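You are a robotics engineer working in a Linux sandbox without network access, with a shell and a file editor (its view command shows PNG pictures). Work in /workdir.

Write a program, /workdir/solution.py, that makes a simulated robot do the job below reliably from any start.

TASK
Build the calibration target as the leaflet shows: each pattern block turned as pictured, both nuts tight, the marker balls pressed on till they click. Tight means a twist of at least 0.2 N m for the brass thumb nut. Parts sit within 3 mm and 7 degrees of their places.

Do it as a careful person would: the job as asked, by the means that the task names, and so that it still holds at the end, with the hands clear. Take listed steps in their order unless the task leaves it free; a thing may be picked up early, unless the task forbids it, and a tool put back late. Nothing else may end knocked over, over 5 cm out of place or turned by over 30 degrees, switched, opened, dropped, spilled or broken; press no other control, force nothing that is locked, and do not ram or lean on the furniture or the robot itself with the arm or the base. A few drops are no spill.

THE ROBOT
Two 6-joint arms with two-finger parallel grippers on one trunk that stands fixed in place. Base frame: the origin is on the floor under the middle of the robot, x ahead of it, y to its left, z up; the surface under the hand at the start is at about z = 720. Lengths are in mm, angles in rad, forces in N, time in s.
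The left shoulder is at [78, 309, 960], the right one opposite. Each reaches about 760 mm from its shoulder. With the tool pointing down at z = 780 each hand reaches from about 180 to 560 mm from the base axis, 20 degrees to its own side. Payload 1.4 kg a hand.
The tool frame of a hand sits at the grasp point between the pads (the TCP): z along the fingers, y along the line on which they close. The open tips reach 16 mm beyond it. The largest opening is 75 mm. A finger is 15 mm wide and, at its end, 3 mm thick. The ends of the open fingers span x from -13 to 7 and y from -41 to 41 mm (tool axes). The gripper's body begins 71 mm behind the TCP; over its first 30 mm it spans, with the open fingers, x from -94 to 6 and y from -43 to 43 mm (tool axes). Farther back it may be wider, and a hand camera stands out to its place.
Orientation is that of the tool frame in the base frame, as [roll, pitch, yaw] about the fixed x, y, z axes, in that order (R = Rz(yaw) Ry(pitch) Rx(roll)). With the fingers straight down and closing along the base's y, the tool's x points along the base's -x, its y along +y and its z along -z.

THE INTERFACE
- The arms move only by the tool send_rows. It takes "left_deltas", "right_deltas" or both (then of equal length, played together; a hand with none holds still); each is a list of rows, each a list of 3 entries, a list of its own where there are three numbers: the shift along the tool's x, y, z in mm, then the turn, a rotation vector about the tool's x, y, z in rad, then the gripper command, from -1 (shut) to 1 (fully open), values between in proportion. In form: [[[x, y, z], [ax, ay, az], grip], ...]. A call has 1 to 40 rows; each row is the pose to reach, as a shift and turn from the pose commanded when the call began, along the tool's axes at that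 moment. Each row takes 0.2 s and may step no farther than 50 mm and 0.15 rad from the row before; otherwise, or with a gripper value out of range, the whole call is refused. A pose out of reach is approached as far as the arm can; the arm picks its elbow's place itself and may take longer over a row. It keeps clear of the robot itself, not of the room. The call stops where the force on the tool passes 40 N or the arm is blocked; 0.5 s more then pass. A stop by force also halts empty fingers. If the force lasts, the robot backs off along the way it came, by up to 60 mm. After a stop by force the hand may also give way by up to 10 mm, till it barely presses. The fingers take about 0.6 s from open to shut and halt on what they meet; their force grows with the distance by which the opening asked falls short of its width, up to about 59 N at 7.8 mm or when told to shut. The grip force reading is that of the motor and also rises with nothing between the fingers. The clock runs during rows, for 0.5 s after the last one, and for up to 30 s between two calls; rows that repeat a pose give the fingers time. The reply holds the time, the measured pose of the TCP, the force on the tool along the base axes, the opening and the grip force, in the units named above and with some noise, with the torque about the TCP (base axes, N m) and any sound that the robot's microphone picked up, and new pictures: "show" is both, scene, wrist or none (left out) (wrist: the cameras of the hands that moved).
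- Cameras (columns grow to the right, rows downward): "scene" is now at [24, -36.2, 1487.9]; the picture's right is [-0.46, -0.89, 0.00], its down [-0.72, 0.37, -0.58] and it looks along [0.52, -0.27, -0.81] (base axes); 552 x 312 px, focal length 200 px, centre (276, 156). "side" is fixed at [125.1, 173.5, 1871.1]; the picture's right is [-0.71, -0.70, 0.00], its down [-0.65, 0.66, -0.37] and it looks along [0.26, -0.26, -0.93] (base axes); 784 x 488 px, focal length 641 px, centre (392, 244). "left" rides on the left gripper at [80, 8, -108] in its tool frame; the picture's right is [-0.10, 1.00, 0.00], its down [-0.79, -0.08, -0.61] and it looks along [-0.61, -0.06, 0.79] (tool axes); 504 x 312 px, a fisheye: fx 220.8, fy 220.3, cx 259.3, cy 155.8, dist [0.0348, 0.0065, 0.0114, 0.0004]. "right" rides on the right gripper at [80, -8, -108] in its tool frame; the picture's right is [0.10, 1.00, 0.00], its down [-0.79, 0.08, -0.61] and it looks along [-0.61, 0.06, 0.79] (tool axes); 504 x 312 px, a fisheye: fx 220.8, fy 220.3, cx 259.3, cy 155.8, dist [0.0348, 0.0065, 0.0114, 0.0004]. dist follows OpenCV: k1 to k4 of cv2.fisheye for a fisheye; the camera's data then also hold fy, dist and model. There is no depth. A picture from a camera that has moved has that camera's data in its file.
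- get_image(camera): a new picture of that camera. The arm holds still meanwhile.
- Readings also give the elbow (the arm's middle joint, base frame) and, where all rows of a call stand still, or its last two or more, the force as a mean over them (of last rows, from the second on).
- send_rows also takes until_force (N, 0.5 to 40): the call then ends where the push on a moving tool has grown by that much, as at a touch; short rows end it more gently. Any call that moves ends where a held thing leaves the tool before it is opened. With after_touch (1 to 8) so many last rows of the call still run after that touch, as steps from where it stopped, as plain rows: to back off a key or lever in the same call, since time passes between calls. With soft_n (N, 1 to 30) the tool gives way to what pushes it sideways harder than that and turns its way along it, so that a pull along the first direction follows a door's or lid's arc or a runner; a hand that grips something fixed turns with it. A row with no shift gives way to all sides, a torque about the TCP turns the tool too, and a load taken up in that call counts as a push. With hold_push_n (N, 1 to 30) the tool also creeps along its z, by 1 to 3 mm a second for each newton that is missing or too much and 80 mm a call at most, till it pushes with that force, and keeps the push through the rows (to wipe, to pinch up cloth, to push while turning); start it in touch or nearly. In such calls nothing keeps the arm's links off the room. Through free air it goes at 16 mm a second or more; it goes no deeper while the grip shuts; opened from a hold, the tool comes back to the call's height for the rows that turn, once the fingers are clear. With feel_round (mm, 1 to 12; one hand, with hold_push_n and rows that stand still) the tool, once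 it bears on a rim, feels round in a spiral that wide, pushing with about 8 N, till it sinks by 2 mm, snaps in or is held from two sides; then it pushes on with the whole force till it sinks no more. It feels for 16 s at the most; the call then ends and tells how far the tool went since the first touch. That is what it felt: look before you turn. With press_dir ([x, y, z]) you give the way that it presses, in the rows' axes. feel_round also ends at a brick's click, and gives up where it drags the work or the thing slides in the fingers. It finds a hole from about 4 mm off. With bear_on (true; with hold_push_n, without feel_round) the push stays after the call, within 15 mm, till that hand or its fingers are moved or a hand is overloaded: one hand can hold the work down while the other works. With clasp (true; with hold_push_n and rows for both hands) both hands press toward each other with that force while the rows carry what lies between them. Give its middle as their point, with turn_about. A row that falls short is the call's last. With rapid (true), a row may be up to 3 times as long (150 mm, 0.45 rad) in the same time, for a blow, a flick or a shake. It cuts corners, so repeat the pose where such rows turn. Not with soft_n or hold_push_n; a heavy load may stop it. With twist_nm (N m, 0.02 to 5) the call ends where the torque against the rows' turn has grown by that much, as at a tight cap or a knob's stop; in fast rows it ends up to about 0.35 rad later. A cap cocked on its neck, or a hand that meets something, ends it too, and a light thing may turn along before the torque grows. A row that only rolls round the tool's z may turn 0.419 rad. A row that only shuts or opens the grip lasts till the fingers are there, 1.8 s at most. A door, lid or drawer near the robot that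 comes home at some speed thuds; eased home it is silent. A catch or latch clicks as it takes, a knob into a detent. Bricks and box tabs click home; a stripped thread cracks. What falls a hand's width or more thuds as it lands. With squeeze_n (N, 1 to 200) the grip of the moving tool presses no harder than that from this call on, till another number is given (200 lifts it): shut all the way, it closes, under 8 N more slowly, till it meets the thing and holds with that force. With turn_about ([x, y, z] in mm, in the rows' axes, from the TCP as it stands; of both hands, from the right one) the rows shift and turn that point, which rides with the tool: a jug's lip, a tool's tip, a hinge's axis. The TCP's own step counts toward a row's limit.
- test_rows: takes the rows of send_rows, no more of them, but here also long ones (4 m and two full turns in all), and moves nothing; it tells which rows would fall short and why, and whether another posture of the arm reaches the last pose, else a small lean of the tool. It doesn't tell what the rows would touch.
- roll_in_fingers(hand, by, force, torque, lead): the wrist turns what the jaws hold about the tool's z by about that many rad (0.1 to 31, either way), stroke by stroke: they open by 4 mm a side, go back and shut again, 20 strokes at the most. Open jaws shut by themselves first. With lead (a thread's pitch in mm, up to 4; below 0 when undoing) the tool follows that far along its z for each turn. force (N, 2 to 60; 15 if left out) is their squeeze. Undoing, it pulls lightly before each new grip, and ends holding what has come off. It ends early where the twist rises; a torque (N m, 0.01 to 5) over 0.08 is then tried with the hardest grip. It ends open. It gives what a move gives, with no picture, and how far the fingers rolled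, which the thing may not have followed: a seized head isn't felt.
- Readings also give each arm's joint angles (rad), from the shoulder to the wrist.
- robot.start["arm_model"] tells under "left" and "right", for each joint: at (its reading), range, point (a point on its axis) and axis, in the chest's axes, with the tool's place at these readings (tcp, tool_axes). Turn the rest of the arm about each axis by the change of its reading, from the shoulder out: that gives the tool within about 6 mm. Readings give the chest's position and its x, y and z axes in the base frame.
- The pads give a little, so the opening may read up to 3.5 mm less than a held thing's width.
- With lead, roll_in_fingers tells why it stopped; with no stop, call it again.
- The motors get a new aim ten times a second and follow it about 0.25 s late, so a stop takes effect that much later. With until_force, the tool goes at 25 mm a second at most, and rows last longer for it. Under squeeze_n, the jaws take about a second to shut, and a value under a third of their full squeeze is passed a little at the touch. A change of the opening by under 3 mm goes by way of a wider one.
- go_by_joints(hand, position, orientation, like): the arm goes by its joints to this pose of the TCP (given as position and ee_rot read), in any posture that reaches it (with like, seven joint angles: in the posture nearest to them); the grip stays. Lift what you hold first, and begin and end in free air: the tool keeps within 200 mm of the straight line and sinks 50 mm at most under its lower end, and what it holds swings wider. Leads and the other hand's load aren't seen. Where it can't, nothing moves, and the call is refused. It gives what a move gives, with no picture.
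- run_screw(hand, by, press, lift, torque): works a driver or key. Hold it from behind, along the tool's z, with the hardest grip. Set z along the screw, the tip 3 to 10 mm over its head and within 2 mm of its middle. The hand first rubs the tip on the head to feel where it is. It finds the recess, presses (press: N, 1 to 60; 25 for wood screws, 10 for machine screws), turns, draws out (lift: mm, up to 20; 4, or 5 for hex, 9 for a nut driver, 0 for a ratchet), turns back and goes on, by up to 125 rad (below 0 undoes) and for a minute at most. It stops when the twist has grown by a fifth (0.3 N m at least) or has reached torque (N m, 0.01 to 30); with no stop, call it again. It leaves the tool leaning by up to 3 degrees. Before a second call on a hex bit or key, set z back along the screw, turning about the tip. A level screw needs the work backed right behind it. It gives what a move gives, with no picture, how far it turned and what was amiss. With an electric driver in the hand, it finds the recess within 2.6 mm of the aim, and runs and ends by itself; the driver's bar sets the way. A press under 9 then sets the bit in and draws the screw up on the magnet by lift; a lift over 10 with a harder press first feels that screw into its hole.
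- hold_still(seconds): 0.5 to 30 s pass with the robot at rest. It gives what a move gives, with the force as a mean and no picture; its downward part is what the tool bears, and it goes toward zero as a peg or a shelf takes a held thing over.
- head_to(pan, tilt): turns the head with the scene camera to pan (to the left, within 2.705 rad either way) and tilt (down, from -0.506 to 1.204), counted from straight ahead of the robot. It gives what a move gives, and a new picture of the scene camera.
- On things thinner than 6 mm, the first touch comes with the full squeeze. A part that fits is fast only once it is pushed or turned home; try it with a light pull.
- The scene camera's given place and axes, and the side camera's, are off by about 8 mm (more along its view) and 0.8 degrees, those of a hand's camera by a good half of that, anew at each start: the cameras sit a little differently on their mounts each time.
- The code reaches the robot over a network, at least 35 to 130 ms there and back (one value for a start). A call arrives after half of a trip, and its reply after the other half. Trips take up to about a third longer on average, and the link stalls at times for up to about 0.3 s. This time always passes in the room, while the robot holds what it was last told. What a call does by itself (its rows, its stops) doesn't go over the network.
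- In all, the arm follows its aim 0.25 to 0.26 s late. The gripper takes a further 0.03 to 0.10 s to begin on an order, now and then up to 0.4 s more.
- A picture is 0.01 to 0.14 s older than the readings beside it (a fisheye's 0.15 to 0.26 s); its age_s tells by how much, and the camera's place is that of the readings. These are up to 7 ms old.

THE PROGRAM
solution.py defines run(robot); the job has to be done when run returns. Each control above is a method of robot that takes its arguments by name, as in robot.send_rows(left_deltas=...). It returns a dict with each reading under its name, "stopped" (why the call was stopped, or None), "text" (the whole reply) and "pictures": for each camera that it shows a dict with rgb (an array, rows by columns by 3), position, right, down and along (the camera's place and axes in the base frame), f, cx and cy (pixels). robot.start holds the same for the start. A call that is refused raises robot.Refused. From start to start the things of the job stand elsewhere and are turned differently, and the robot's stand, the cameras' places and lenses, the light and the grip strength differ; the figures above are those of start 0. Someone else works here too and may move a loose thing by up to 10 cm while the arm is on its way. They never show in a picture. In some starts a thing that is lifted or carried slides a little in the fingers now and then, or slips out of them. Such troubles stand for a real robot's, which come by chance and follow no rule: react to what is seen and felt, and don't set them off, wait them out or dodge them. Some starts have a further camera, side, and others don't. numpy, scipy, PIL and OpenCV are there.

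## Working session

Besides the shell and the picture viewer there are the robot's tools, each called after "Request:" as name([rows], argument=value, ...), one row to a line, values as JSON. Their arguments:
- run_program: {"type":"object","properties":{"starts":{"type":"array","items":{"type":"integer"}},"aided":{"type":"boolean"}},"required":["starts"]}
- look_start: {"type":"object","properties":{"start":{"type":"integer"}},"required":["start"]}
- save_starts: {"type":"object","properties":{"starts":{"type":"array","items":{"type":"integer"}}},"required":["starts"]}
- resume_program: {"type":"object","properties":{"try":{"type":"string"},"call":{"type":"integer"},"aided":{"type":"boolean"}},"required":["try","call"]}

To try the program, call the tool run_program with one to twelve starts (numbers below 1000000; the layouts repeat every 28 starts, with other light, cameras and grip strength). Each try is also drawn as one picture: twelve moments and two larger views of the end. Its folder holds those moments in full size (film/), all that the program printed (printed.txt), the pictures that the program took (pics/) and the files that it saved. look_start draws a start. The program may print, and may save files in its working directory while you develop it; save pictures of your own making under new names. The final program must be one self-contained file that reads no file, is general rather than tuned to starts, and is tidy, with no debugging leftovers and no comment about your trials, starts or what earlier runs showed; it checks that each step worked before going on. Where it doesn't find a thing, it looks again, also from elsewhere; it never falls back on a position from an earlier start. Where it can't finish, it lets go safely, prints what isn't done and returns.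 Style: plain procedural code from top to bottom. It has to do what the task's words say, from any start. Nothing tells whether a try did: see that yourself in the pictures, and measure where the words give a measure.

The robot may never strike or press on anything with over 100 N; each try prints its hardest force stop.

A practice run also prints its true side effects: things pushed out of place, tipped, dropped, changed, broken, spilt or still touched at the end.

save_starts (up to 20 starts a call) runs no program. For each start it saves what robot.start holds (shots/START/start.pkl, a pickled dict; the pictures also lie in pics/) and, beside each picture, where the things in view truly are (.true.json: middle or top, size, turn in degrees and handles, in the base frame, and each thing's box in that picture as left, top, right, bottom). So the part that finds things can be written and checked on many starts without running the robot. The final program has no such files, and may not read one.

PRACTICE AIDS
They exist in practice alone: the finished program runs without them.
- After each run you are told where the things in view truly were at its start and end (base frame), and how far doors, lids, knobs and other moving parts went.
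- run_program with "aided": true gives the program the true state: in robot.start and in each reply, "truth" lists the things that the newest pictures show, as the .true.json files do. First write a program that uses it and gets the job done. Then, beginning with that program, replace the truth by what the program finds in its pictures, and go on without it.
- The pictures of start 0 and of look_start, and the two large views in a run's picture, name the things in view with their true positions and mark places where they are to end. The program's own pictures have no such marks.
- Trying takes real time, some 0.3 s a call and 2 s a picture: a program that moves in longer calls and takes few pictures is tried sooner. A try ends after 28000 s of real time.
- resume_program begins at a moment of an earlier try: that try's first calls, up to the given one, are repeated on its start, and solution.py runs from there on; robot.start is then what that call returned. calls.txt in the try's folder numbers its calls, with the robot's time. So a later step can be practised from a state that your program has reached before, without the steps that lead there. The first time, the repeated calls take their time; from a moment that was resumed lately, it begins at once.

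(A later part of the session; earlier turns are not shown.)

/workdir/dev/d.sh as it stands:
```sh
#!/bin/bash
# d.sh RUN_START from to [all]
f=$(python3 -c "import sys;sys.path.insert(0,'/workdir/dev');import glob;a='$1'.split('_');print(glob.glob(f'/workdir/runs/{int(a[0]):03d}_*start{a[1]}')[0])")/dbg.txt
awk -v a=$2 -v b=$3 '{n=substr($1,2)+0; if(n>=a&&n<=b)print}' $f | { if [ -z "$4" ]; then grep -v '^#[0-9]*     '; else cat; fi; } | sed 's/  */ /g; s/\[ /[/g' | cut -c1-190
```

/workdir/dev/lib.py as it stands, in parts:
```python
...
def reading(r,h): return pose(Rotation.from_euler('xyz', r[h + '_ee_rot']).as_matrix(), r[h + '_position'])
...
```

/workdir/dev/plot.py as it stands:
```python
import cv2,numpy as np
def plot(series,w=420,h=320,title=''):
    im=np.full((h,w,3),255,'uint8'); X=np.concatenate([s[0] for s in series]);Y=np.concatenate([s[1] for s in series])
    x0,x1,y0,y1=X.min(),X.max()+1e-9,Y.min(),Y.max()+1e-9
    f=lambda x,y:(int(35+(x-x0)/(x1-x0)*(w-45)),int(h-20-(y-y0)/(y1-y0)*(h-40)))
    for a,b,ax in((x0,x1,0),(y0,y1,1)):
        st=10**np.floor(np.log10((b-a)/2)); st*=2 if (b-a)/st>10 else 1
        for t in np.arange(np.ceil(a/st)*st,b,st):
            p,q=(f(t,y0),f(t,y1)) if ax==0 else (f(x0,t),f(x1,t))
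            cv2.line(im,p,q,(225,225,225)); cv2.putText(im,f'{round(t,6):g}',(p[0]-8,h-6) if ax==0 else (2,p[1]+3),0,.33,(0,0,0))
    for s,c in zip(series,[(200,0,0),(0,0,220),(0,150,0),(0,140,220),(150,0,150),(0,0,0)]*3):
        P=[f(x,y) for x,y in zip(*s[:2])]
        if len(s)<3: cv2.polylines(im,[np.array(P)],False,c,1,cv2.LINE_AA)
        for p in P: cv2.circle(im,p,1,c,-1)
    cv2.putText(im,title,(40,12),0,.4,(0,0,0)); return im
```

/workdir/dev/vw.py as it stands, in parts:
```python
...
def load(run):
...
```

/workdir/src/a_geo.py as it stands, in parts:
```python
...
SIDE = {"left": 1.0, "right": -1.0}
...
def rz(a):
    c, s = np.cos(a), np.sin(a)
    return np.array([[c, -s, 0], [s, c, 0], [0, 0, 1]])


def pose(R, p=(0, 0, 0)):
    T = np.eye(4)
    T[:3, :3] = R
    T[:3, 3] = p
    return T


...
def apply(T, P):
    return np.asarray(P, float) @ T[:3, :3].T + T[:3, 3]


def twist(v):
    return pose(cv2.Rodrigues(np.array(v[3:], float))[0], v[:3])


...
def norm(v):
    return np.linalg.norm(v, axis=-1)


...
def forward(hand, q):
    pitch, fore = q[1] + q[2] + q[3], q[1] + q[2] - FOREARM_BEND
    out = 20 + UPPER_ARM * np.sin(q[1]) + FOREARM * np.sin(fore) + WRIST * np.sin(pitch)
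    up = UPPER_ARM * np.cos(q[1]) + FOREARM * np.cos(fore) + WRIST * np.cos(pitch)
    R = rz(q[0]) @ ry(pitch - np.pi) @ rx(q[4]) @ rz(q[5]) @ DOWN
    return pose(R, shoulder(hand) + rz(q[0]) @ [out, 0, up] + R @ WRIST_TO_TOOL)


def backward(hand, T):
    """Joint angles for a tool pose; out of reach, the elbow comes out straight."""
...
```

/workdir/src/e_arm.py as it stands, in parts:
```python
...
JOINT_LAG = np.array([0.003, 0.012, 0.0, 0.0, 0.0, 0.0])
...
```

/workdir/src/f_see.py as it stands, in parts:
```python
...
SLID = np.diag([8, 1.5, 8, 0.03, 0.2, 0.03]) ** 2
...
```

Request:
run_program(starts=[0,1,2,10,24,26])

```text
start 0: the program ran to its end; ended at 1925 s after 1158 calls; force stops 0; side effects: cal white is still touched; picture: runs/025_start0/film.png
truly, at the start (base frame, mm): green pattern block middle [347.0, -465.0, 732.0], turned 56.0 degrees; white pattern block middle [650.0, -399.0, 732.0], turned 141.0 degrees; orange pattern block middle [371.0, -94.0, 732.0], turned -137.0 degrees; purple pattern block middle [461.0, -332.0, 732.0], turned -144.0 degrees; yellow pattern block middle [353.0, -226.0, 732.0], turned 154.0 degrees; striped scale bar middle [311.0, 26.0, 727.0], turned 96.0 degrees; round bubble level middle [518.0, -382.0, 729.0], turned 163.0 degrees; blue marker post middle [594.0, 195.0, 773.0], turned -2.0 degrees; red marker post middle [597.0, 301.0, 761.0], turned -2.0 degrees; black marker post middle [590.0, 89.0, 786.0], turned -2.0 degrees; red marker post middle [596.0, 248.0, 761.0], turned -2.0 degrees; blue marker post middle [592.0, 142.0, 773.0], turned -2.0 degrees; brass thumb nut middle [348.0, -158.0, 728.0], turned -36.0 degrees; brass thumb nut middle [561.0, -293.0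, 728.0], turned -4.0 degrees; marker ball middle [534.0, 303.0, 744.0], turned -2.0 degrees; marker ball middle [532.0, 250.0, 744.0], turned -2.0 degrees
truly, at the end (base frame, mm): green pattern block middle [380.0, -24.0, 746.0], turned -91.0 degrees; white pattern block middle [316.0, -320.0, 940.0], turned -167.0 degrees; orange pattern block middle [395.0, -289.0, 732.0], turned -179.0 degrees; purple pattern block middle [461.0, -332.0, 732.0], turned -144.0 degrees; yellow pattern block middle [370.0, -364.0, 732.0], turned -149.0 degrees; striped scale bar middle [427.0, -117.0, 741.0], turned 89.0 degrees; round bubble level middle [518.0, -382.0, 729.0], turned 163.0 degrees; blue marker post middle [594.0, 195.0, 773.0], turned -2.0 degrees; red marker post middle [597.0, 301.0, 761.0], turned -2.0 degrees; black marker post middle [590.0, 89.0, 786.0], turned -2.0 degrees; red marker post middle [596.0, 248.0, 761.0], turned -2.0 degrees; blue marker post middle [592.0, 142.0, 773.0], turned -2.0 degrees; brass thumb nut middle [429.0, -29.0, 755.0], turned -69.0 degrees; brass thumb nut middle [426.0, -205.0, 755.0], turned -21.0 degrees; marker ball middle [534.0, 303.0, 744.0], turned -2.0 degrees; marker ball middle [532.0, 250.0, 744.0], turned -2.0 degrees
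setback: the block doesn't go in
setback: the block doesn't go in
setback: the block doesn't go in
setback: the block doesn't go in
setback: the block doesn't go in
setback: the block doesn't go in
setback: the block doesn't go in
stopped: too many setbacks
not done: white block, orange block, purple block, yellow block, lime level, red post, red post, blue post, blue post, black post, pearl ball, pearl ball, pearl ball, pearl ball, pearl ball

start 1: the program ran to its end; ended at 2305 s after 1194 calls; force stops 0; side effects: none; picture: runs/025_start1/film.png
truly, at the start (base frame, mm): green pattern block middle [396.0, -400.0, 732.0], turned 96.0 degrees; white pattern block middle [384.0, 83.0, 732.0], turned -109.0 degrees; orange pattern block middle [559.0, -202.0, 732.0], turned 65.0 degrees; purple pattern block middle [360.0, 17.0, 732.0], turned -13.0 degrees; yellow pattern block middle [378.0, -80.0, 732.0], turned 101.0 degrees; striped scale bar middle [291.0, -199.0, 727.0], turned -94.0 degrees; round bubble level middle [559.0, -320.0, 729.0], turned -122.0 degrees; blue marker post middle [490.0, 319.0, 773.0], turned 16.0 degrees; red marker post middle [460.0, 421.0, 761.0], turned 16.0 degrees; black marker post middle [520.0, 217.0, 786.0], turned 16.0 degrees; red marker post middle [475.0, 370.0, 761.0], turned 16.0 degrees; blue marker post middle [505.0, 268.0, 773.0], turned 16.0 degrees; brass thumb nut middle [507.0, -255.0, 728.0], turned -74.0 degrees; brass thumb nut middle [477.0, -201.0, 728.0], turned -43.0 degrees; marker ball middle [399.0, 403.0, 744.0], turned 16.0 degrees; marker ball middle [414.0, 352.0, 744.0], turned 16.0 degrees
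truly, at the end (base frame, mm): green pattern block middle [379.0, 87.0, 746.0], turned -91.0 degrees; white pattern block middle [378.0, 42.0, 746.0], turned -91.0 degrees; orange pattern block middle [377.0, -4.0, 746.0], turned -91.0 degrees; purple pattern block middle [375.0, -50.0, 746.0], turned -92.0 degrees; yellow pattern block middle [375.0, -97.0, 746.0], turned -92.0 degrees; striped scale bar middle [426.0, -5.0, 741.0], turned -91.0 degrees; round bubble level middle [496.0, -36.0, 743.0], turned -92.0 degrees; blue marker post middle [482.0, 97.0, 777.0], turned -16.0 degrees; red marker post middle [475.0, -73.0, 765.0], turned -47.0 degrees; black marker post middle [481.0, 9.0, 790.0], turned -1.0 degrees; red marker post middle [502.0, 53.0, 765.0], turned -32.0 degrees; blue marker post middle [498.0, -113.0, 777.0], turned -32.0 degrees; brass thumb nut middle [429.0, 83.0, 755.0], turned -60.0 degrees; brass thumb nut middle [425.0, -93.0, 755.0], turned -59.0 degrees; marker ball middle [475.0, -73.0, 804.0], turned -46.0 degrees; marker ball middle [502.0, 53.0, 804.0], turned -16.0 degrees
setback: the nut doesn't go in
setback: the ball doesn't sit right
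setback: the ball doesn't show where it was
setback: the pearl ball isn't to be found
setback: the pearl ball isn't to be found
setback: the pearl ball isn't to be found
setback: the pearl ball isn't to be found
setback: the pearl ball isn't to be found
stopped: too many setbacks
not done: pearl ball, pearl ball, pearl ball, pearl ball

start 2: the program ran to its end; ended at 205 s after 65 calls; force stops 0; side effects: none; picture: runs/025_start2/film.png
truly, at the start (base frame, mm): green pattern block middle [647.0, -115.0, 732.0], turned 152.0 degrees; white pattern block middle [394.0, -336.0, 732.0], turned -59.0 degrees; orange pattern block middle [406.0, -103.0, 732.0], turned -64.0 degrees; purple pattern block middle [394.0, 190.0, 732.0], turned 160.0 degrees; yellow pattern block middle [440.0, -217.0, 732.0], turned -58.0 degrees; striped scale bar middle [393.0, 36.0, 727.0], turned -96.0 degrees; round bubble level middle [329.0, -224.0, 729.0], turned -160.0 degrees; blue marker post middle [426.0, 377.0, 773.0], turned 2.0 degrees; red marker post middle [422.0, 483.0, 761.0], turned 2.0 degrees; black marker post middle [429.0, 271.0, 786.0], turned 2.0 degrees; red marker post middle [424.0, 430.0, 761.0], turned 2.0 degrees; blue marker post middle [428.0, 324.0, 773.0], turned 2.0 degrees; brass thumb nut middle [299.0, -132.0, 728.0], turned -110.0 degrees; brass thumb nut middle [277.0, 12.0, 728.0], turned -134.0 degrees; marker ball middle [358.0, 481.0, 744.0], turned 2.0 degrees; marker ball middle [360.0, 428.0, 744.0], turned 2.0 degrees
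truly, at the end (base frame, mm): green pattern block middle [647.0, -115.0, 732.0], turned 152.0 degrees; white pattern block middle [394.0, -336.0, 732.0], turned -59.0 degrees; orange pattern block middle [406.0, -103.0, 732.0], turned -64.0 degrees; purple pattern block middle [394.0, 190.0, 732.0], turned 160.0 degrees; yellow pattern block middle [440.0, -217.0, 732.0], turned -58.0 degrees; striped scale bar middle [281.0, 167.0, 727.0], turned -88.0 degrees; round bubble level middle [329.0, -224.0, 729.0], turned -160.0 degrees; blue marker post middle [426.0, 377.0, 773.0], turned 2.0 degrees; red marker post middle [422.0, 483.0, 761.0], turned 2.0 degrees; black marker post middle [429.0, 271.0, 786.0], turned 2.0 degrees; red marker post middle [424.0, 430.0, 761.0], turned 2.0 degrees; blue marker post middle [428.0, 324.0, 773.0], turned 2.0 degrees; brass thumb nut middle [299.0, -132.0, 728.0], turned -110.0 degrees; brass thumb nut middle [277.0, 12.0, 728.0], turned -134.0 degrees; marker ball middle [358.0, 481.0, 744.0], turned 2.0 degrees; marker ball middle [360.0, 428.0, 744.0], turned 2.0 degrees
setback: no way to grip the block
setback: no way to grip the block
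setback: no way to grip the block
setback: no way to grip the block
setback: no way to grip the block
setback: no way to grip the block
setback: no way to grip the block
setback: no way to grip the block
stopped: too many setbacks
not done: white bar, brass nut, brass nut, green block, white block, orange block, purple block, yellow block, lime level, red post, red post, blue post, blue post, black post, pearl ball, pearl ball, pearl ball, pearl ball, pearl ball

start 10: the program ran to its end; ended at 2252 s after 1441 calls; force stops 0; side effects: cal yellow is still touched; picture: runs/025_start10/film.png
truly, at the start (base frame, mm): green pattern block middle [350.0, 167.0, 732.0], turned -118.0 degrees; white pattern block middle [268.0, -211.0, 732.0], turned 115.0 degrees; orange pattern block middle [579.0, -323.0, 732.0], turned -170.0 degrees; purple pattern block middle [505.0, 229.0, 732.0], turned 126.0 degrees; yellow pattern block middle [581.0, -155.0, 732.0], turned 170.0 degrees; striped scale bar middle [335.0, -8.0, 727.0], turned -118.0 degrees; round bubble level middle [521.0, -239.0, 729.0], turned -43.0 degrees; blue marker post middle [386.0, 369.0, 773.0], turned -9.0 degrees; red marker post middle [402.0, 474.0, 761.0], turned -9.0 degrees; black marker post middle [370.0, 264.0, 786.0], turned -9.0 degrees; red marker post middle [394.0, 421.0, 761.0], turned -9.0 degrees; blue marker post middle [378.0, 317.0, 773.0], turned -9.0 degrees; brass thumb nut middle [464.0, -268.0, 728.0], turned -77.0 degrees; brass thumb nut middle [502.0, -120.0, 728.0], turned -154.0 degrees; marker ball middle [339.0, 483.0, 744.0], turned -9.0 degrees; marker ball middle [331.0, 431.0, 744.0], turned -9.0 degrees
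truly, at the end (base frame, mm): green pattern block middle [382.0, 142.0, 746.0], turned -88.0 degrees; white pattern block middle [384.0, 95.0, 746.0], turned -88.0 degrees; orange pattern block middle [385.0, 49.0, 746.0], turned -87.0 degrees; purple pattern block middle [388.0, 4.0, 746.0], turned -87.0 degrees; yellow pattern block middle [328.0, -319.0, 939.0], turned -167.0 degrees; striped scale bar middle [437.0, 52.0, 741.0], turned -87.0 degrees; round bubble level middle [521.0, -239.0, 729.0], turned -43.0 degrees; blue marker post middle [386.0, 369.0, 773.0], turned -9.0 degrees; red marker post middle [402.0, 474.0, 761.0], turned -9.0 degrees; black marker post middle [370.0, 264.0, 786.0], turned -9.0 degrees; red marker post middle [394.0, 421.0, 761.0], turned -9.0 degrees; blue marker post middle [378.0, 317.0, 773.0], turned -9.0 degrees; brass thumb nut middle [432.0, 140.0, 755.0], turned -56.0 degrees; brass thumb nut middle [440.0, -36.0, 755.0], turned -166.0 degrees; marker ball middle [339.0, 483.0, 744.0], turned -9.0 degrees; marker ball middle [331.0, 431.0, 744.0], turned -9.0 degrees
setback: the block doesn't go in
setback: the yellow block has moved
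setback: the block doesn't go in
setback: the block doesn't go in
setback: the block doesn't go in
setback: the block doesn't go in
setback: the block doesn't go in
setback: the block doesn't go in
stopped: too many setbacks
not done: yellow block, lime level, red post, red post, blue post, blue post, black post, pearl ball, pearl ball, pearl ball, pearl ball, pearl ball

start 24: the program ran to its end; ended at 2106 s after 1083 calls; force stops 0; side effects: none; picture: runs/025_start24/film.png
truly, at the start (base frame, mm): green pattern block middle [549.0, -279.0, 732.0], turned -151.0 degrees; white pattern block middle [421.0, -117.0, 732.0], turned 115.0 degrees; orange pattern block middle [341.0, -249.0, 732.0], turned 24.0 degrees; purple pattern block middle [620.0, -233.0, 732.0], turned 139.0 degrees; yellow pattern block middle [530.0, -208.0, 732.0], turned -82.0 degrees; striped scale bar middle [381.0, 38.0, 727.0], turned 87.0 degrees; round bubble level middle [464.0, -57.0, 729.0], turned 44.0 degrees; blue marker post middle [459.0, 388.0, 773.0], turned 4.0 degrees; red marker post middle [452.0, 494.0, 761.0], turned 4.0 degrees; black marker post middle [466.0, 282.0, 786.0], turned 4.0 degrees; red marker post middle [455.0, 441.0, 761.0], turned 4.0 degrees; blue marker post middle [462.0, 335.0, 773.0], turned 4.0 degrees; brass thumb nut middle [613.0, -322.0, 728.0], turned -118.0 degrees; brass thumb nut middle [315.0, -145.0, 728.0], turned -70.0 degrees; marker ball middle [388.0, 490.0, 744.0], turned 4.0 degrees; marker ball middle [391.0, 437.0, 744.0], turned 4.0 degrees
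truly, at the end (base frame, mm): green pattern block middle [389.0, 113.0, 746.0], turned -89.0 degrees; white pattern block middle [390.0, 68.0, 746.0], turned -89.0 degrees; orange pattern block middle [391.0, 22.0, 746.0], turned -89.0 degrees; purple pattern block middle [393.0, -25.0, 746.0], turned -89.0 degrees; yellow pattern block middle [393.0, -70.0, 746.0], turned -89.0 degrees; striped scale bar middle [441.0, 22.0, 741.0], turned 91.0 degrees; round bubble level middle [512.0, -4.0, 747.0], turned 62.0 degrees; blue marker post middle [459.0, 388.0, 773.0], turned 4.0 degrees; red marker post middle [452.0, 494.0, 761.0], turned 4.0 degrees; black marker post middle [466.0, 282.0, 786.0], turned 4.0 degrees; red marker post middle [455.0, 441.0, 761.0], turned 4.0 degrees; blue marker post middle [462.0, 335.0, 773.0], turned 4.0 degrees; brass thumb nut middle [443.0, -65.0, 755.0], turned -116.0 degrees; brass thumb nut middle [439.0, 111.0, 755.0], turned -69.0 degrees; marker ball middle [388.0, 490.0, 744.0], turned 4.0 degrees; marker ball middle [391.0, 437.0, 744.0], turned 4.0 degrees
setback: the plate doesn't show where it was
setback: the block doesn't go in
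setback: the level has slipped out
setback: the lime level isn't to be found
setback: the lime level isn't to be found
setback: the lime level isn't to be found
setback: the lime level isn't to be found
setback: the lime level isn't to be found
setback: the lime level isn't to be found
stopped: too many setbacks
not done: lime level, red post, red post, blue post, blue post, black post, pearl ball, pearl ball, pearl ball, pearl ball, pearl ball

start 26: the program ran to its end; ended at 2060 s after 1067 calls; force stops 0; side effects: cal post0 is still touched; picture: runs/025_start26/film.png
truly, at the start (base frame, mm): green pattern block middle [370.0, -19.0, 732.0], turned 54.0 degrees; white pattern block middle [498.0, -362.0, 732.0], turned -96.0 degrees; orange pattern block middle [376.0, -393.0, 732.0], turned -178.0 degrees; purple pattern block middle [561.0, -249.0, 732.0], turned 72.0 degrees; yellow pattern block middle [395.0, -90.0, 732.0], turned 154.0 degrees; striped scale bar middle [278.0, 61.0, 727.0], turned 79.0 degrees; round bubble level middle [414.0, -166.0, 729.0], turned -159.0 degrees; blue marker post middle [506.0, 239.0, 773.0], turned -3.0 degrees; red marker post middle [511.0, 345.0, 761.0], turned -3.0 degrees; black marker post middle [501.0, 134.0, 786.0], turned -3.0 degrees; red marker post middle [509.0, 292.0, 761.0], turned -3.0 degrees; blue marker post middle [504.0, 187.0, 773.0], turned -3.0 degrees; brass thumb nut middle [337.0, -166.0, 728.0], turned 143.0 degrees; brass thumb nut middle [457.0, -225.0, 728.0], turned 56.0 degrees; marker ball middle [447.0, 349.0, 744.0], turned -3.0 degrees; marker ball middle [445.0, 296.0, 744.0], turned -3.0 degrees
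truly, at the end (base frame, mm): green pattern block middle [373.0, 53.0, 746.0], turned -91.0 degrees; white pattern block middle [371.0, 7.0, 746.0], turned -91.0 degrees; orange pattern block middle [371.0, -39.0, 746.0], turned -91.0 degrees; purple pattern block middle [370.0, -85.0, 746.0], turned -91.0 degrees; yellow pattern block middle [369.0, -131.0, 746.0], turned -91.0 degrees; striped scale bar middle [421.0, -39.0, 741.0], turned 89.0 degrees; round bubble level middle [490.0, -69.0, 743.0], turned -146.0 degrees; blue marker post middle [303.0, 327.0, 942.0], turned -11.0 degrees; red marker post middle [495.0, 19.0, 765.0], turned -47.0 degrees; black marker post middle [501.0, 134.0, 786.0], turned -3.0 degrees; red marker post middle [470.0, -107.0, 765.0], turned -46.0 degrees; blue marker post middle [503.0, 187.0, 773.0], turned -3.0 degrees; brass thumb nut middle [422.0, 48.0, 755.0], turned 124.0 degrees; brass thumb nut middle [419.0, -128.0, 755.0], turned 36.0 degrees; marker ball middle [447.0, 348.0, 744.0], turned -3.0 degrees; marker ball middle [445.0, 296.0, 744.0], turned -3.0 degrees
setback: the green block has moved
setback: the post doesn't go in
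setback: the plate doesn't show where it was
setback: the plate doesn't show where it was
setback: the plate doesn't show where it was
setback: the plate doesn't show where it was
setback: the plate doesn't show where it was
setback: the plate doesn't show where it was
stopped: too many setbacks
not done: blue post, blue post, black post, pearl ball, pearl ball, pearl ball, pearl ball, pearl ball
```

```bash
cd /workdir; dev/d.sh 25_0 0 2000 | grep -v "search\|rack \[" | cut -c1-130 | awk '/MOVE nut/{n++} n>=2' | head -100
```

```text
#146 MOVE nut brass right 0.17 tilt 17 [295.4 -143.4 29.7] -> [432.4 -33.3 748.7] clock 275.9 cpu 38
#152 grip miss [1.5 0.9 0.1 -0.1 0.3 0.2]
#154 grip miss [1. 0.5 0.1 0.1 0.2 0.1]
#156 gripped 23.6 [1. 0.6 0.6 0. -0.1 0.1]
#161 at [-3.2 -1.6 25.3 -0.5 0.4 0.3] [0. -1. 0.] None
#163 at [0.7 1.4 21. 0.1 -0.3 -0.1] [-0. 0. 1.] None
#165 at [-0.4 0.7 14. -0.2 -0.1 -0. ] [-0. -1. 1.] None
#167 at [-0.2 -0.3 5.4 -0.4 0.1 0. ] [-1. -0. 2.] None
#169 at [-0.2 -0.3 5.4 -0.3 -0. 0. ] [2. 1. 5.] None
#172 sits [0.1 -0.2 -0.4 -0.3 0.3 0. ]
#176 nut height [-0.1 -0. 4.7 -0.1 -0. -0. ]
#181 stroke 0.06 [0.01] 23.6 [-0.3 0. -1.1 0. -0.1 -0.6]
#184 nut height [0. 0. 4.3 -0.1 0.3 0. ]
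#189 stroke 0.07 [-0.04] 23.9 [-0.7 0.1 -0.7 -0.1 -0.2 -0. ]
#192 nut height [0.1 0. 3.8 -0.3 0.6 0. ]
#197 stroke 0.0 [0.02] 23.6 [0. 0.2 -0.6 -0.2 -0.1 -0.4]
#200 nut height [0.1 0.1 3.3 -0.1 0.3 0. ]
#205 stroke 0.06 [0.03] 23.2 [-0.8 -0.1 0.1 0. -0.6 -0.4]
#208 nut height [-0. 0. 2.8 -0.1 0.2 0. ]
#213 stroke 0.05 [0.04] 23.2 [-2.7 -0.1 0.4 0.1 -0.4 -0.4]
#216 nut height [0. 0.1 2.3 -0.1 0.2 -0. ]
#221 stroke 0.03 [0.02] 23.6 [-1.5 0.3 -0.3 0.1 -0.4 -0.8]
#224 nut height [0. 0.1 1.7 -0.2 0.3 0. ]
#229 stroke 0.03 [-0.01] 23.6 [-0.8 0.5 -1.5 0.3 -0.4 -0.4]
#232 nut height [-0. 0.1 1.3 -0.2 0.2 0. ]
#237 stroke 0.05 [-0.02] 23.6 [-0.7 0.2 1.7 0.2 -0.3 -0.6]
#240 nut height [-0. 0.1 0.8 -0.3 0.2 0. ]
#245 stroke 0.03 [-0.01] 23.6 [-1.5 0. 1.2 0.3 -0.5 -0.9]
#248 nut height [-0. 0.1 0.4 -0.3 -0. 0. ]
#253 stroke 0.04 [0.02] 23.2 [-1.3 0.4 1.3 0.2 -0.6 -0.5]
#256 nut height [0. 0.1 -0.1 -0.6 0.1 -0. ]
#261 stroke 0.01 [0.0] 23.2 [-0.2 0. -0.8 -0.1 -0.2 -0.5]
#264 nut height [0. 0.1 -0.6 -0.9 0. 0. ]
#272 stroke 0.14 [0.26, 0.26, 0.4, 0.42] 23.2 [-2.6 0.4 -1.5 -0.5 -1. -3.1]
#276 MOVE nut brass right 0.19 tilt 17 [561.8 -298.3 -0. ] -> [428. -209.5 748.5] clock 593.2 cpu 46
#282 grip miss [-0.5 0.3 -1.2 0.2 0. -0.1]
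#282 grip miss [-0.5 0.3 -1.2 0.2 0. -0.1]
#284 gripped 23.6 [-0.3 -0. -1.1 0.1 0.2 -0. ]
#289 at [0.2 -1.3 25.8 0.2 0.5 0.1] [0. -1. 0.] None
#291 at [-0.9 1. 20.9 0.1 -0.6 0.2] [0. -1. 1.] None
#293 at [-0.7 1.3 13.7 0. 0.1 0.2] [-0. -1. 1.] None
#295 at [-0.8 -0.4 6. -0.2 0.2 0.1] [-2. -1. 3.] None
#297 at [-0.8 -0.4 6. -0.2 0.2 -0. ] [-0. -0. 6.] None
#300 sits [-0. -0. -0.4 0.3 0.5 0. ]
#304 nut height [0.1 0.1 4.9 -0.1 -0.1 -0. ]
#309 stroke 0.01 [0.04] 23.6 [-1.8 -0.1 0.8 0.1 -0.5 -0.3]
#312 nut height [-0.2 -0. 4.1 -0.4 -0.2 0. ]
#317 stroke 0.04 [-0.01] 23.6 [-1.1 -0.1 -1.2 0. -0.3 -0.4]
#320 nut height [-0.1 -0. 3.6 -0.2 -0.1 0. ]
#325 stroke 0.0 [0.03] 23.6 [-0.8 0.1 0.5 -0.1 -0.3 -0.6]
#328 nut height [0. 0. 3.1 0.3 -0. 0. ]
#333 stroke 0.02 [0.04] 23.9 [-0.2 0.1 0.1 0.2 -0.2 -0.7]
#336 nut height [0. 0.1 2.6 -0.1 -0.4 -0. ]
#341 stroke 0.08 [0.03] 23.6 [-1.8 0.1 0.6 0.1 -0.3 -0.6]
#344 nut height [-0. 0. 2.1 -0.2 -0.2 0. ]
#349 stroke 0.06 [0.04] 23.2 [-1.5 -0. 0.8 0.1 -0.6 -0.6]
#352 nut height [-0.1 0.1 1.5 -0.4 -0.5 0. ]
#357 stroke 0.01 [0.02] 23.2 [-1.4 0.2 -0.5 0.3 -0.5 -0.8]
#360 nut height [-0. 0.1 1.1 -0.1 -0.2 0. ]
#365 stroke 0.0 [-0.0] 23.2 [-1.7 -0. 0.8 0.3 -0.4 -0.7]
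#368 nut height [-0. 0.1 0.6 -0.1 -0.4 0. ]
#373 stroke 0.0 [0.07] 23.6 [-0.5 0.3 -0.2 0.1 -0.1 -0.8]
#376 nut height [-0.1 0. 0.1 -0.3 -0.2 0. ]
#381 stroke 0.05 [0.01] 23.6 [-1.3 0.3 -0.6 0. -0.2 -0.6]
#384 nut height [-0.1 0.1 -0.2 -0.7 -0.4 -0. ]
#389 stroke 0.06 [0.02] 23.6 [-1.6 0.1 -1.2 -0. -0.5 -0.5]
#392 nut height [-0.1 0. -0.6 -0.6 -0.2 0. ]
#399 stroke 0.17 [0.34, 0.33, 0.42] 23.6 [-2.6 0.1 -0.1 -0.2 -0.7 -3.4]
#403 MOVE block green right 0.33 tilt 9 [345.2 -471.9 145.8] -> [382.7 -28.9 734.1] clock 896.1 cpu 52
#409 grip miss [-1. 0.6 0. 0.1 0.3 -0.3]
#409 grip miss [-1. 0.6 0. 0.1 0.3 -0.3]
#411 gripped 30.8 [-0. -1. 0.2 0.2 0.2 -0.3]
#417 at [-0.7 -1.4 22.1 -0.5 0.1 -0.1] [1. -1. 1.] None
#419 at [-0.2 0.5 16. -0.1 0.2 0.2] [-1. -0. 1.] None
#421 at [-0.1 0.5 11.3 0.1 -0.2 0. ] [-0. 0. 1.] None
#423 at [-0.1 -0.3 -0.3 0.2 -0.1 0.3] [1. 0. 2.] None
#425 at [0.1 -0.3 -0.2 -0. -0.1 0.1] [-3. -2. 3.] None
#428 sits [-0.1 -0.2 -0.9 -0.4 0.2 0.1]
#428 MOVE block white right 0.74 tilt 34 [649.2 -407.6 -128.1] -> [380.2 -73.1 735. ] clock 939.5 cpu 54
#435 grip miss [2.5 -0.9 -0.9 0.2 0.5 -0. ]
#437 grip miss [0.2 -0.1 3.1 0.2 0.2 -0.1]
#441 gripped 31.2 [-0.1 2.7 8.8 0.1 0.3 -0.2]
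#447 at [-2. -1.6 21.5 -0.6 0.3 0.1] [-0. 0. 1.] None
#449 at [0.5 0.9 14.7 -0.3 -0.1 -0.1] [-0. -0. 1.] None
#451 at [-0.2 0.8 11.9 -0.2 -0.4 -0. ] [0. 0. 2.] None
#453 at [-0.4 0.2 7.9 1.1 -0.1 -0.3] [-4. -2. 7.] None
#453 RETRY block
#456 at [-6. -3.1 17.8 -0.5 1.3 0.6] [-2. -2. 1.] None
#458 at [3.6 2.4 17.9 0.5 -0.1 -0.3] [1. -0. 1.] None
#460 at [0.5 0.9 11.4 -0.4 -0.3 -0. ] [0. -1. 1.] None
#462 at [0.4 0.1 7.9 0.6 -0.3 -0.3] [-2. -2. 7.] None
#462 RETRY block
#465 at [-6.1 -1. 18.4 -0.7 0.8 0.5] [-2. -1. 1.] None
#467 at [1.7 3.4 17.5 0. 0. 0.2] [-1. -1. 1.] None
#469 at [1.7 3.6 13. 0.1 -0. 0.1] [1. -0. 2.] None
#471 at [1.2 3.9 8.1 -0.2 -0.2 -0.4] [0. -2. 6.] None
#471 RETRY block
#474 at [-1.7 -1.6 21.2 0. 0.4 0.1] [-1. 1. 1.] None
#476 at [-0.5 -2.6 15.5 0.2 0.1 -0.1] [-1. 0. 1.] None
#478 at [-0.1 -3.4 10.2 0.4 -0.1 -0.1] [0. 0. 0.] None
```

```bash
cd /workdir && export OMP_NUM_THREADS=1 OPENBLAS_NUM_THREADS=1; cat >> dev/lib.py <<'E'
def cmds(run, h):
    """per send_rows call of a hand: index, commanded postures, reading after, reply"""
    L = load(run); C = reading(L[0]['r'], h); out = []
    for i, e in enumerate(L):
        rows = e['kw'].get(h + '_deltas')
        if rows:
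            Q = [backward(h, C @ twist(r[0] + r[1])) for r in rows]; C = C @ twist(rows[-1][0] + rows[-1][1])
            out.append((i, np.array(Q), backward(h, reading(e['r'], h)), e['r']))
            if e['r']['stopped']: C = reading(e['r'], h)
        if e['name'] == 'go_by_joints' and e['kw']['hand'] == h: C = pose(Rotation.from_euler('xyz', e['kw']['orientation']).as_matrix(), e['kw']['position'])
    return out
E
cat > tmp/a.py <<'E'
exec(open('dev/lib.py').read())
h='right'; T=cmds('25_0',h)
np.set_printoptions(precision=0)
for a,b in zip(T,T[1:]):
    if 429<=b[0]<=470:
        print(b[0],len(b[1]),'dc',(1e3*(b[1][-1]-a[1][-1])).round().astype(int),'dq',(1e3*(b[2]-a[2])).round().astype(int),'lag',(1e3*(b[1][-1]-b[2])).round().astype(int), 'dC',(forward(h,b[1][-1])-forward(h,a[1][-1]))[:3,3].round().astype(int),'dP',(forward(h,b[2])-forward(h,a[2]))[:3,3].round().astype(int))
E
python3 tmp/a.py | sed 's/  */ /g'
```

```text
429 40 dc [ -872 380 -948 158 -395 -1263] dq [ -864 377 -989 185 -387 -1260] lag [ -6 -6 24 -18 -8 -4] dC [ 266 -381 75] dP [ 270 -372 86]
430 13 dc [ 0 5 255 -260 0 0] dq [ -3 -4 256 -260 0 1] lag [ -3 3 23 -18 -8 -5] dC [ 0 0 -67] dP [ 2 -2 -62]
432 12 dc [ 9 51 39 -77 -19 -33] dq [ 5 36 69 -98 -16 -30] lag [ 2 17 -7 3 -11 -9] dC [ -1 4 -35] dP [ -2 2 -35]
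434 11 dc [ 4 59 8 -69 1 4] dq [ 1 65 0 -58 -3 0] lag [ 4 12 1 -8 -8 -4] dC [ 2 2 -31] dP [ 1 0 -32]
436 5 dc [-1 4 -7 -6 -1 3] dq [ 1 11 -13 -1 -4 0] lag [ 3 5 7 -13 -5 -1] dC [ 3 -1 1] dP [ 2 0 -2]
438 5 dc [ 1 -19 29 -15 2 -1] dq [ 1 -3 14 -11 0 0] lag [ 3 -11 22 -17 -3 -2] dC [-1 1 3] dP [-1 0 -2]
440 1 dc [0 0 0 0 0 0] dq [ 0 0 15 -13 1 0] lag [ 3 -11 7 -4 -4 -1] dC [0 0 0] dP [-2 0 -4]
442 7 dc [ 0 -38 -15 49 4 1] dq [ 0 -16 -17 46 1 4] lag [ 3 -33 9 -2 -1 -4] dC [ 1 0 22] dP [-2 0 11]
443 40 dc [ 593 -762 1124 -136 822 1479] dq [ 593 -804 1125 -127 815 1475] lag [ 3 8 9 -11 6 0] dC [-272 320 56] dP [-265 320 77]
444 8 dc [ 0 77 40 -117 0 0] dq [ 1 74 47 -120 1 0] lag [ 1 11 2 -8 5 1] dC [ 0 0 -32] dP [ -2 0 -33]
446 8 dc [ 1 50 17 -67 2 -7] dq [ -1 48 17 -59 3 0] lag [ 3 13 2 -15 4 -6] dC [ -1 0 -19] dP [ -1 -1 -18]
448 7 dc [ -2 18 5 -34 7 -3] dq [ 3 21 7 -45 1 -6] lag [-1 9 0 -5 11 -3] dC [ 2 1 -6] dP [ 2 2 -7]
450 5 dc [ -4 9 7 -16 7 4] dq [ -4 7 5 -11 5 3] lag [ -2 11 3 -10 13 -1] dC [ 0 -1 -4] dP [ 0 -1 -3]
452 10 dc [ -5 41 1 -35 7 4] dq [ -5 16 1 -15 13 0] lag [ -2 36 3 -30 7 3] dC [ 0 -1 -13] dP [ 0 0 -5]
454 6 dc [ 5 -126 -22 128 -7 -3] dq [ 1 -74 -15 102 -1 5] lag [ 2 -17 -5 -4 1 -5] dC [ 3 2 44] dP [-3 -1 25]
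455 6 dc [ 7 67 -6 -25 -16 4] dq [ 2 41 1 -21 -4 5] lag [ 7 9 -11 -8 -11 -6] dC [ -3 -2 -23] dP [ -2 -1 -14]
457 7 dc [ 2 7 4 -43 -7 -14] dq [ 3 7 -3 -48 -8 -12] lag [ 6 9 -3 -3 -9 -8] dC [ 6 3 -2] dP [9 5 0]
459 8 dc [ 2 11 16 -18 -6 6] dq [ 3 12 13 -17 -6 1] lag [ 5 8 -1 -4 -10 -3] dC [-4 -2 -7] dP [-3 -1 -7]
461 10 dc [ -6 36 8 -42 11 4] dq [ -4 12 2 -13 6 -1] lag [ 2 33 5 -33 -6 1] dC [ 0 -1 -12] dP [ 0 0 -4]
463 6 dc [ 1 -122 -25 131 6 -1] dq [ 0 -77 -6 92 2 2] lag [ 3 -12 -13 6 -2 -2] dC [ 2 2 44] dP [-4 -1 25]
464 7 dc [ 6 68 -4 -29 -6 1] dq [ 5 45 -7 -17 -2 2] lag [ 4 10 -11 -7 -6 -2] dC [ -4 0 -23] dP [ -2 1 -14]
466 7 dc [ -3 13 -3 -33 2 -8] dq [ -1 11 -8 -31 -1 0] lag [ 2 12 -6 -8 -2 -9] dC [ 6 2 -2] dP [ 8 3 -1]
468 7 dc [ -1 11 17 -29 -2 -2] dq [ -2 11 8 -24 0 0] lag [ 2 12 3 -13 -4 -12] dC [-2 -2 -7] dP [ 0 -1 -5]
470 11 dc [ -2 34 18 -52 0 1] dq [ 1 14 11 -31 5 -14] lag [ -1 33 11 -34 -9 3] dC [ -2 -2 -14] dP [-1 1 -6]
```

```bash
cd /workdir && export OMP_NUM_THREADS=1 OPENBLAS_NUM_THREADS=1; cat > tmp/a.py <<'E'
exec(open('dev/lib.py').read())
D=[]
for s in (0,1,10,24,26):
  for h in SIDE:
    T=cmds(f'25_{s}',h)
    for a,b in zip(T,T[1:]):
        F=np.array(b[3][h+'_wrist_force']); Fa=np.array(a[3][h+'_wrist_force'])
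        D.append(dict(s=s,h=h,i=b[0],Q=np.r_[a[1][-1:],b[1]],q0=a[2],q=b[2],F=F,Fa=Fa,gap=b[3][h+'_finger_gap']))
pickle.dump(D,open('tmp/moves.pkl','wb'))
free=[d for d in D if norm(d['F'])<3 and norm(d['Fa'])<3 and not 22<d['gap']<24.2 and d['q'][2]>0.9]
print(len(D),len(free))
for j in range(6):
    out=[]
    for lo,hi in [(-9,-.1),(-.1,-.03),(-.03,-.012),(-.012,-.004),(-.004,-1e-5),(-1e-5,1e-5),(1e-5,.004),(.004,.012),(.012,.03),(.03,.1),(.1,9)]:
        S=[d for d in free if lo<d['Q'][-1,j]-d['Q'][max(-10,-len(d['Q'])),j]<=hi and (len(d['Q'])==2 or np.allclose(d['Q'][-1],d['Q'][-3]))]
        lag=np.array([d['Q'][-1,j]-d['q'][j] for d in S])*1e3; dl=lag-np.array([d['Q'][0,j]-d['q0'][j] for d in S])*1e3
        out.append('%.0f±%.1f/%.0f±%.1f'%(np.median(lag),lag.std(),np.median(dl),dl.std()))
    print(j,' '.join(out))
E
python3 tmp/a.py | sed 's/  */ /g'
```

```text
3636 1358
0 -5±3.5/-7±4.3 -4±3.9/-5±4.3 -4±2.3/-5±3.5 -3±2.6/-3±2.4 -2±3.2/-1±2.0 -1±2.1/0±2.0 2±2.9/1±2.0 3±2.2/2±2.8 3±2.4/4±3.4 3±2.3/4±2.8 4±2.9/6±4.4
1 -10±4.3/2±11.9 -15±5.1/-26±15.8 -7±4.8/2±10.8 -0±6.3/-5±3.5 7±6.9/-3±2.1 1±4.9/-0±1.4 7±4.8/0±2.8 9±3.9/0±5.1 10±3.9/1±7.7 11±3.5/13±10.3 9±3.8/18±8.9
2 -2±7.8/-7±7.7 -8±7.3/-5±9.8 -5±8.1/-8±10.3 -6±4.8/-4±6.3 -1±5.4/-1±4.3 0±4.2/-0±2.3 0±4.7/1±4.6 3±4.8/3±5.0 5±5.8/3±8.3 5±5.9/5±8.7 5±6.8/7±9.0
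3 -5±5.5/-10±8.1 -7±6.1/-5±8.3 -8±6.4/-2±6.8 -6±5.4/1±6.3 -2±5.4/-0±5.3 -1±4.4/0±3.4 0±5.9/1±5.1 -1±3.7/4±4.5 2±4.4/3±5.9 3±5.4/5±10.7 5±3.9/5±14.0
4 -6±0.0/-5±0.0 -5±2.2/-7±3.5 -6±2.5/-6±3.8 -5±3.1/-3±3.7 -2±2.9/-1±2.5 -0±2.9/-0±3.3 1±3.2/1±2.4 5±3.6/5±3.4 4±3.2/7±4.5 6±2.8/8±3.6 nan±nan/nan±nan
5 -6±3.6/-7±5.3 -4±1.6/-4±3.0 -6±3.3/-3±3.6 -5±3.7/-2±4.1 -2±3.4/-1±2.8 0±2.7/0±2.9 1±3.3/1±2.9 4±4.1/2±4.2 5±4.5/5±5.7 3±4.3/4±3.0 5±3.8/7±5.7
numpy/_core/fromnumeric.py:3860: RuntimeWarning: Mean of empty slice.
  return _methods._mean(a, axis=axis, dtype=dtype,
numpy/_core/_methods.py:144: RuntimeWarning: invalid value encountered in scalar divide
  ret = ret.dtype.type(ret / rcount)
numpy/_core/_methods.py:222: RuntimeWarning: Degrees of freedom <= 0 for slice
  ret = _var(a, axis=axis, dtype=dtype, out=out, ddof=ddof,
numpy/_core/_methods.py:180: RuntimeWarning: invalid value encountered in divide
  arrmean = um.true_divide(arrmean, div, out=arrmean,
numpy/_core/_methods.py:214: RuntimeWarning: invalid value encountered in scalar divide
  ret = ret.dtype.type(ret / rcount)
```

```bash
cd /workdir && export OMP_NUM_THREADS=1 OPENBLAS_NUM_THREADS=1; cat > tmp/a.py <<'E'
exec(open('dev/lib.py').read())
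from scipy.optimize import least_squares
D=pickle.load(open('tmp/moves.pkl','rb'))
free=[d for d in D if norm(d['F'])<3 and norm(d['Fa'])<3 and not 22<d['gap']<24.2 and d['q'][2]>0.9 and len(d['Q'])>3 and np.allclose(d['Q'][-1],d['Q'][-3])]
P=lambda d,q: apply(forward(d['h'],q),[0,0,20])
small=[d for d in free if norm(P(d,d['Q'][-1])-P(d,d['Q'][0]))<12]
mid=[d for d in free if 12<norm(P(d,d['Q'][-1])-P(d,d['Q'][0]))<60]
def res(S,L,k=1):
    out=[]
    for d in S:
        c0,c=d['Q'][0],d['Q'][-1]; lag=c0-d['q0']; dc=c-c0
        hi=np.maximum(L,L+k*(lag-L)); lo=np.minimum(-L,-L+k*(lag+L))
        new=np.clip(lag+dc,lo,hi) if L is not None else lag
        out.append(rz(-d['q'][0])@(P(d,d['q'])-P(d,c-new)))
    return np.array(out)
def keep(S): return np.array([rz(-d['q'][0])@(P(d,d['q'])-P(d,d['Q'][-1]-(d['Q'][0]-d['q0']))) for d in S])
rms=lambda r: np.sqrt((r**2).mean(0))
for name,S in (('small',small),('mid',mid)):
    print(name,len(S),'keep lag',rms(keep(S)),'present follow',rms(res(S,JOINT_LAG,0)))
    for k in (0,.5,1):
        f=least_squares(lambda L:res(S,L*1e-3,k).ravel(),[3.5,11,5,5,5,5],diff_step=.05,loss='soft_l1')
        print(k,f.x,rms(res(S,f.x*1e-3,k)),res(S,f.x*1e-3,k).mean(0))
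still=[d for d in D if len(d['Q'])==2 and np.allclose(*d['Q']) and norm(d['F'])<3]
print('still',len(still),rms(keep(still)))
E
python3 tmp/a.py | sed 's/  */ /g'
```

```text
small 551 keep lag [2.07 0.75 3.16] present follow [3.29 1.17 4.64]
0 [ 3.2 6.38 8.48 7.36 4.97 -4.54] [1.81 0.96 3.21] [0.12 0.32 1.79]
0.5 [ 1.59 1.84 7.73 4.3 2.24 -3.03] [1.55 0.81 2.77] [-0.01 0.18 1.69]
1 [ 0.39 -0.68 6.97 4.76 1.52 -37.54] [1.66 0.72 2.66] [-0.07 0.04 0.65]
mid 378 keep lag [4.33 1.39 8.6 ] present follow [2.27 1.06 2.21]
0 [ 3.13 9.9 6.64 7.19 5.94 18.16] [1.68 0.82 1.84] [-0.89 0.04 -0.34]
0.5 [ 2.35 10.34 3.98 4.71 5.15 16.45] [1.59 0.78 1.85] [-0.77 0.04 -0.35]
1 [ 2.25 11.05 -1.47 -2.2 5.31 14.2 ] [1.6 0.79 2.04] [-0.55 0.04 -0.37]
still 386 [0.73 0.43 1.04]
```

```bash
cd /workdir && cat > dev/s.sh <<'E'
#!/bin/bash
# s.sh RUN_START : one line per move, with setbacks
/workdir/dev/d.sh $1 ${2:-0} ${3:-99999} | awk '/MOVE/{printf "\n%s %s %s %s t%s", $1,$3,$4,substr($5,1,1),$8} /gripped/{printf " g%s,%s,%s", $4,$5,$6} /RETRY/{printf " R"} /SLID/{printf " SLID%s",$1} /RELAX/{printf " RELAX%s",$1} /!!/{printf " %s",substr($0,1,110)} /SETBACK/{$2="";printf " <%s>", substr($0,1,34)} /PULL/{printf " PULL"} /END/{printf "\n%s",$0} END{print ""}'
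E
chmod +x dev/s.sh; for s in 10 24 26 1; do echo == $s; dev/s.sh 25_$s | cut -c1-150; done
```

```text
== 10

#36 bar white r t9 g[0.2,0.4,0.7
#51 block green l t9 g[-0.1,-0.,0.4 PULL PULL
#80 bar white l t17 g[-0.,-0.7,1.1
#104 nut brass r t26 g[0.8,-0.1,-0.3 R R R R R R R R
#308 nut brass r t17 g[0.5,-0.1,0.5
#439 block green l t9 g[-0.1,0.1,0.9
#464 block white r t9 g[-0.,0.2,1.5 R R R R R R R R R R R <#580  the block doesn't go in>
#596 block orange r t17 g[-0.1,0.5,1.6 R
#631 block purple l t17 g[-0.6,-0.1,0.6
#649 block purple l t17 g[0.1,0.8,-0.1
#673 block yellow r t17 <#678  the yellow block has moved>
#701 block yellow r t26 g[-0.2,3.3,6.1 R R R R R R R R R R R <#839  the block doesn't go in> R R R R R R R R R R R <#959  the block doesn't go in> R R
#1441 END 2251.8 cpu 168 [438.2 50.4 719.1 0. 0.1 1.9]
== 24

#36 bar white l t9 g[0.,0.8,2.4
#54 block white r t9 g[-0.5,-0.1,1.2
#74 level lime r t17 g[1.1,1.,1.1 PULL #99 !! left hand out of reach, approached as far as the arm can: row 38 (row 38: the arm would meet the robot' 
#104 bar white l t17 g[0.,2.1,2.1 R
#141 nut brass l t17 g[-0.6,0.6,-0.6
#269 nut brass r t26 g[-0.4,-0.,0.1
#402 block green r t17 g[-0.1,1.4,2. <#417  the plate doesn't show where> R R R
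#495 block white r t17 g[0.2,-0.3,2.7 R
#530 block orange r t9 g[-0.2,0.1,2.
#555 block purple r t26 g[0.1,0.4,4. R R R R R R R R R SLID#668 R R <#682  the block doesn't go in>
#698 block yellow r t17 g[0.5,-0.1,0.9
#724 level lime r t17 g[0.8,0.5,0.2 <#738  the level has slipped out> <#796  the lime level isn't to be f> <#853  the lime level isn't to be f> <#910 
#1083 END 2106.0 cpu 109 [440.8 22.8 719.3 0. 0.3 1. ]
== 26

#36 nut brass r t9 g[-0.2,-0.,-0.1
#51 block green l t17 <#54  the green block has moved>
#55 block green l t9 g[-0.6,0.3,-0.6
#70 block yellow r t9 g[-0.1,1.3,2.4
#90 level lime r t9 g[0.8,0.4,0.9 PULL #116 !! right hand out of reach, approached as far as the arm can: row 30 (row 30: the arm would meet the robo 
#121 bar white r t17 g[-0.,0.8,1.4
#147 nut brass r t17 g[-0.5,-0.4,0. R
#335 nut brass r t17 g[-1.3,-0.3,-0.9
#465 block green l t9 g[-0.2,-1.,2.8 R
#503 block white r t17 g[2.,0.4,2.
#532 block orange r t9 g[-0.2,-0.9,0.7 R R
#574 block purple r t0 g[-0.3,-1.9,4.8
#604 block yellow r t9 g[-0.3,-1.5,-0.1 R
#637 level lime r t17 g[0.1,0.1,-1.2
#661 post red l t34 g[-0.8,0.5,1. SLID#678 R R
#709 post red l t17 g[0.5,0.,1.
#735 post blue l t41 g[1.9,0.,2.2 SLID#758 SLID#760 R SLID#769 R R R R R R R R R SLID#866 R <#867  the post doesn't go in> <#870  the plate doesn't sh
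#1067 END 2060.4 cpu 123 [437.4 -45.7 720. 0. 0. -1.8]
== 1

#36 block white l t9 g[0.6,0.,0.1
#56 block purple r t17 g[-0.3,-0.1,1.2
#74 block yellow r t9 g[0.2,0.1,0.1 PULL #98 !! right hand out of reach, approached as far as the arm can: row 30 (row 30: the arm would meet the robo
#103 bar white r t17 g[-0.1,0.5,0.7
#127 nut brass r t26 g[-0.7,-0.2,-0.9 R R R R R R R R R R R <#237  the nut doesn't go in> R
#378 nut brass r t17 g[0.,-0.2,1.1
#508 block green r t17 g[0.1,-0.3,1.2
#535 block white l t9 g[-0.,-0.8,0.7
#562 block orange r t17 g[-0.3,0.2,0.8
#580 block orange r t17 g[0.1,1.,0.7
#604 block purple r t8 g[0.8,-0.1,1.5
#632 block yellow r t9 g[0.2,0.3,-0.2
#656 level lime r t17 g[1.5,-0.3,3.2
#684 post red l t26 g[3.4,-0.2,2.7
#714 post red l t17 g[1.,-0.3,2.6
#743 post blue l t34 g[-1.2,0.2,1.4 SLID#759 R
#781 post blue l t17 g[1.1,-0.6,-0.1 SLID#802 R SLID#811
#822 post black l t17 g[1.3,-1.,2.3
#850 ball pearl l t26 g[0.5,-0.8,-0.2 #871 !! heard: snap
#875 ball pearl l t17 g[-1.1,0.4,0.8 #897 !! heard: snap <#903  the ball doesn't sit right>
#904 ball pearl l t17 <#908  the ball doesn't show where > <#964  the pearl ball isn't to be f> <#1021  the pearl ball isn't to be > <#1078  the pearl
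#1194 END 2304.7 cpu 120 [441.3 -2.2 719.7 -0.1 0. -0.8]
```

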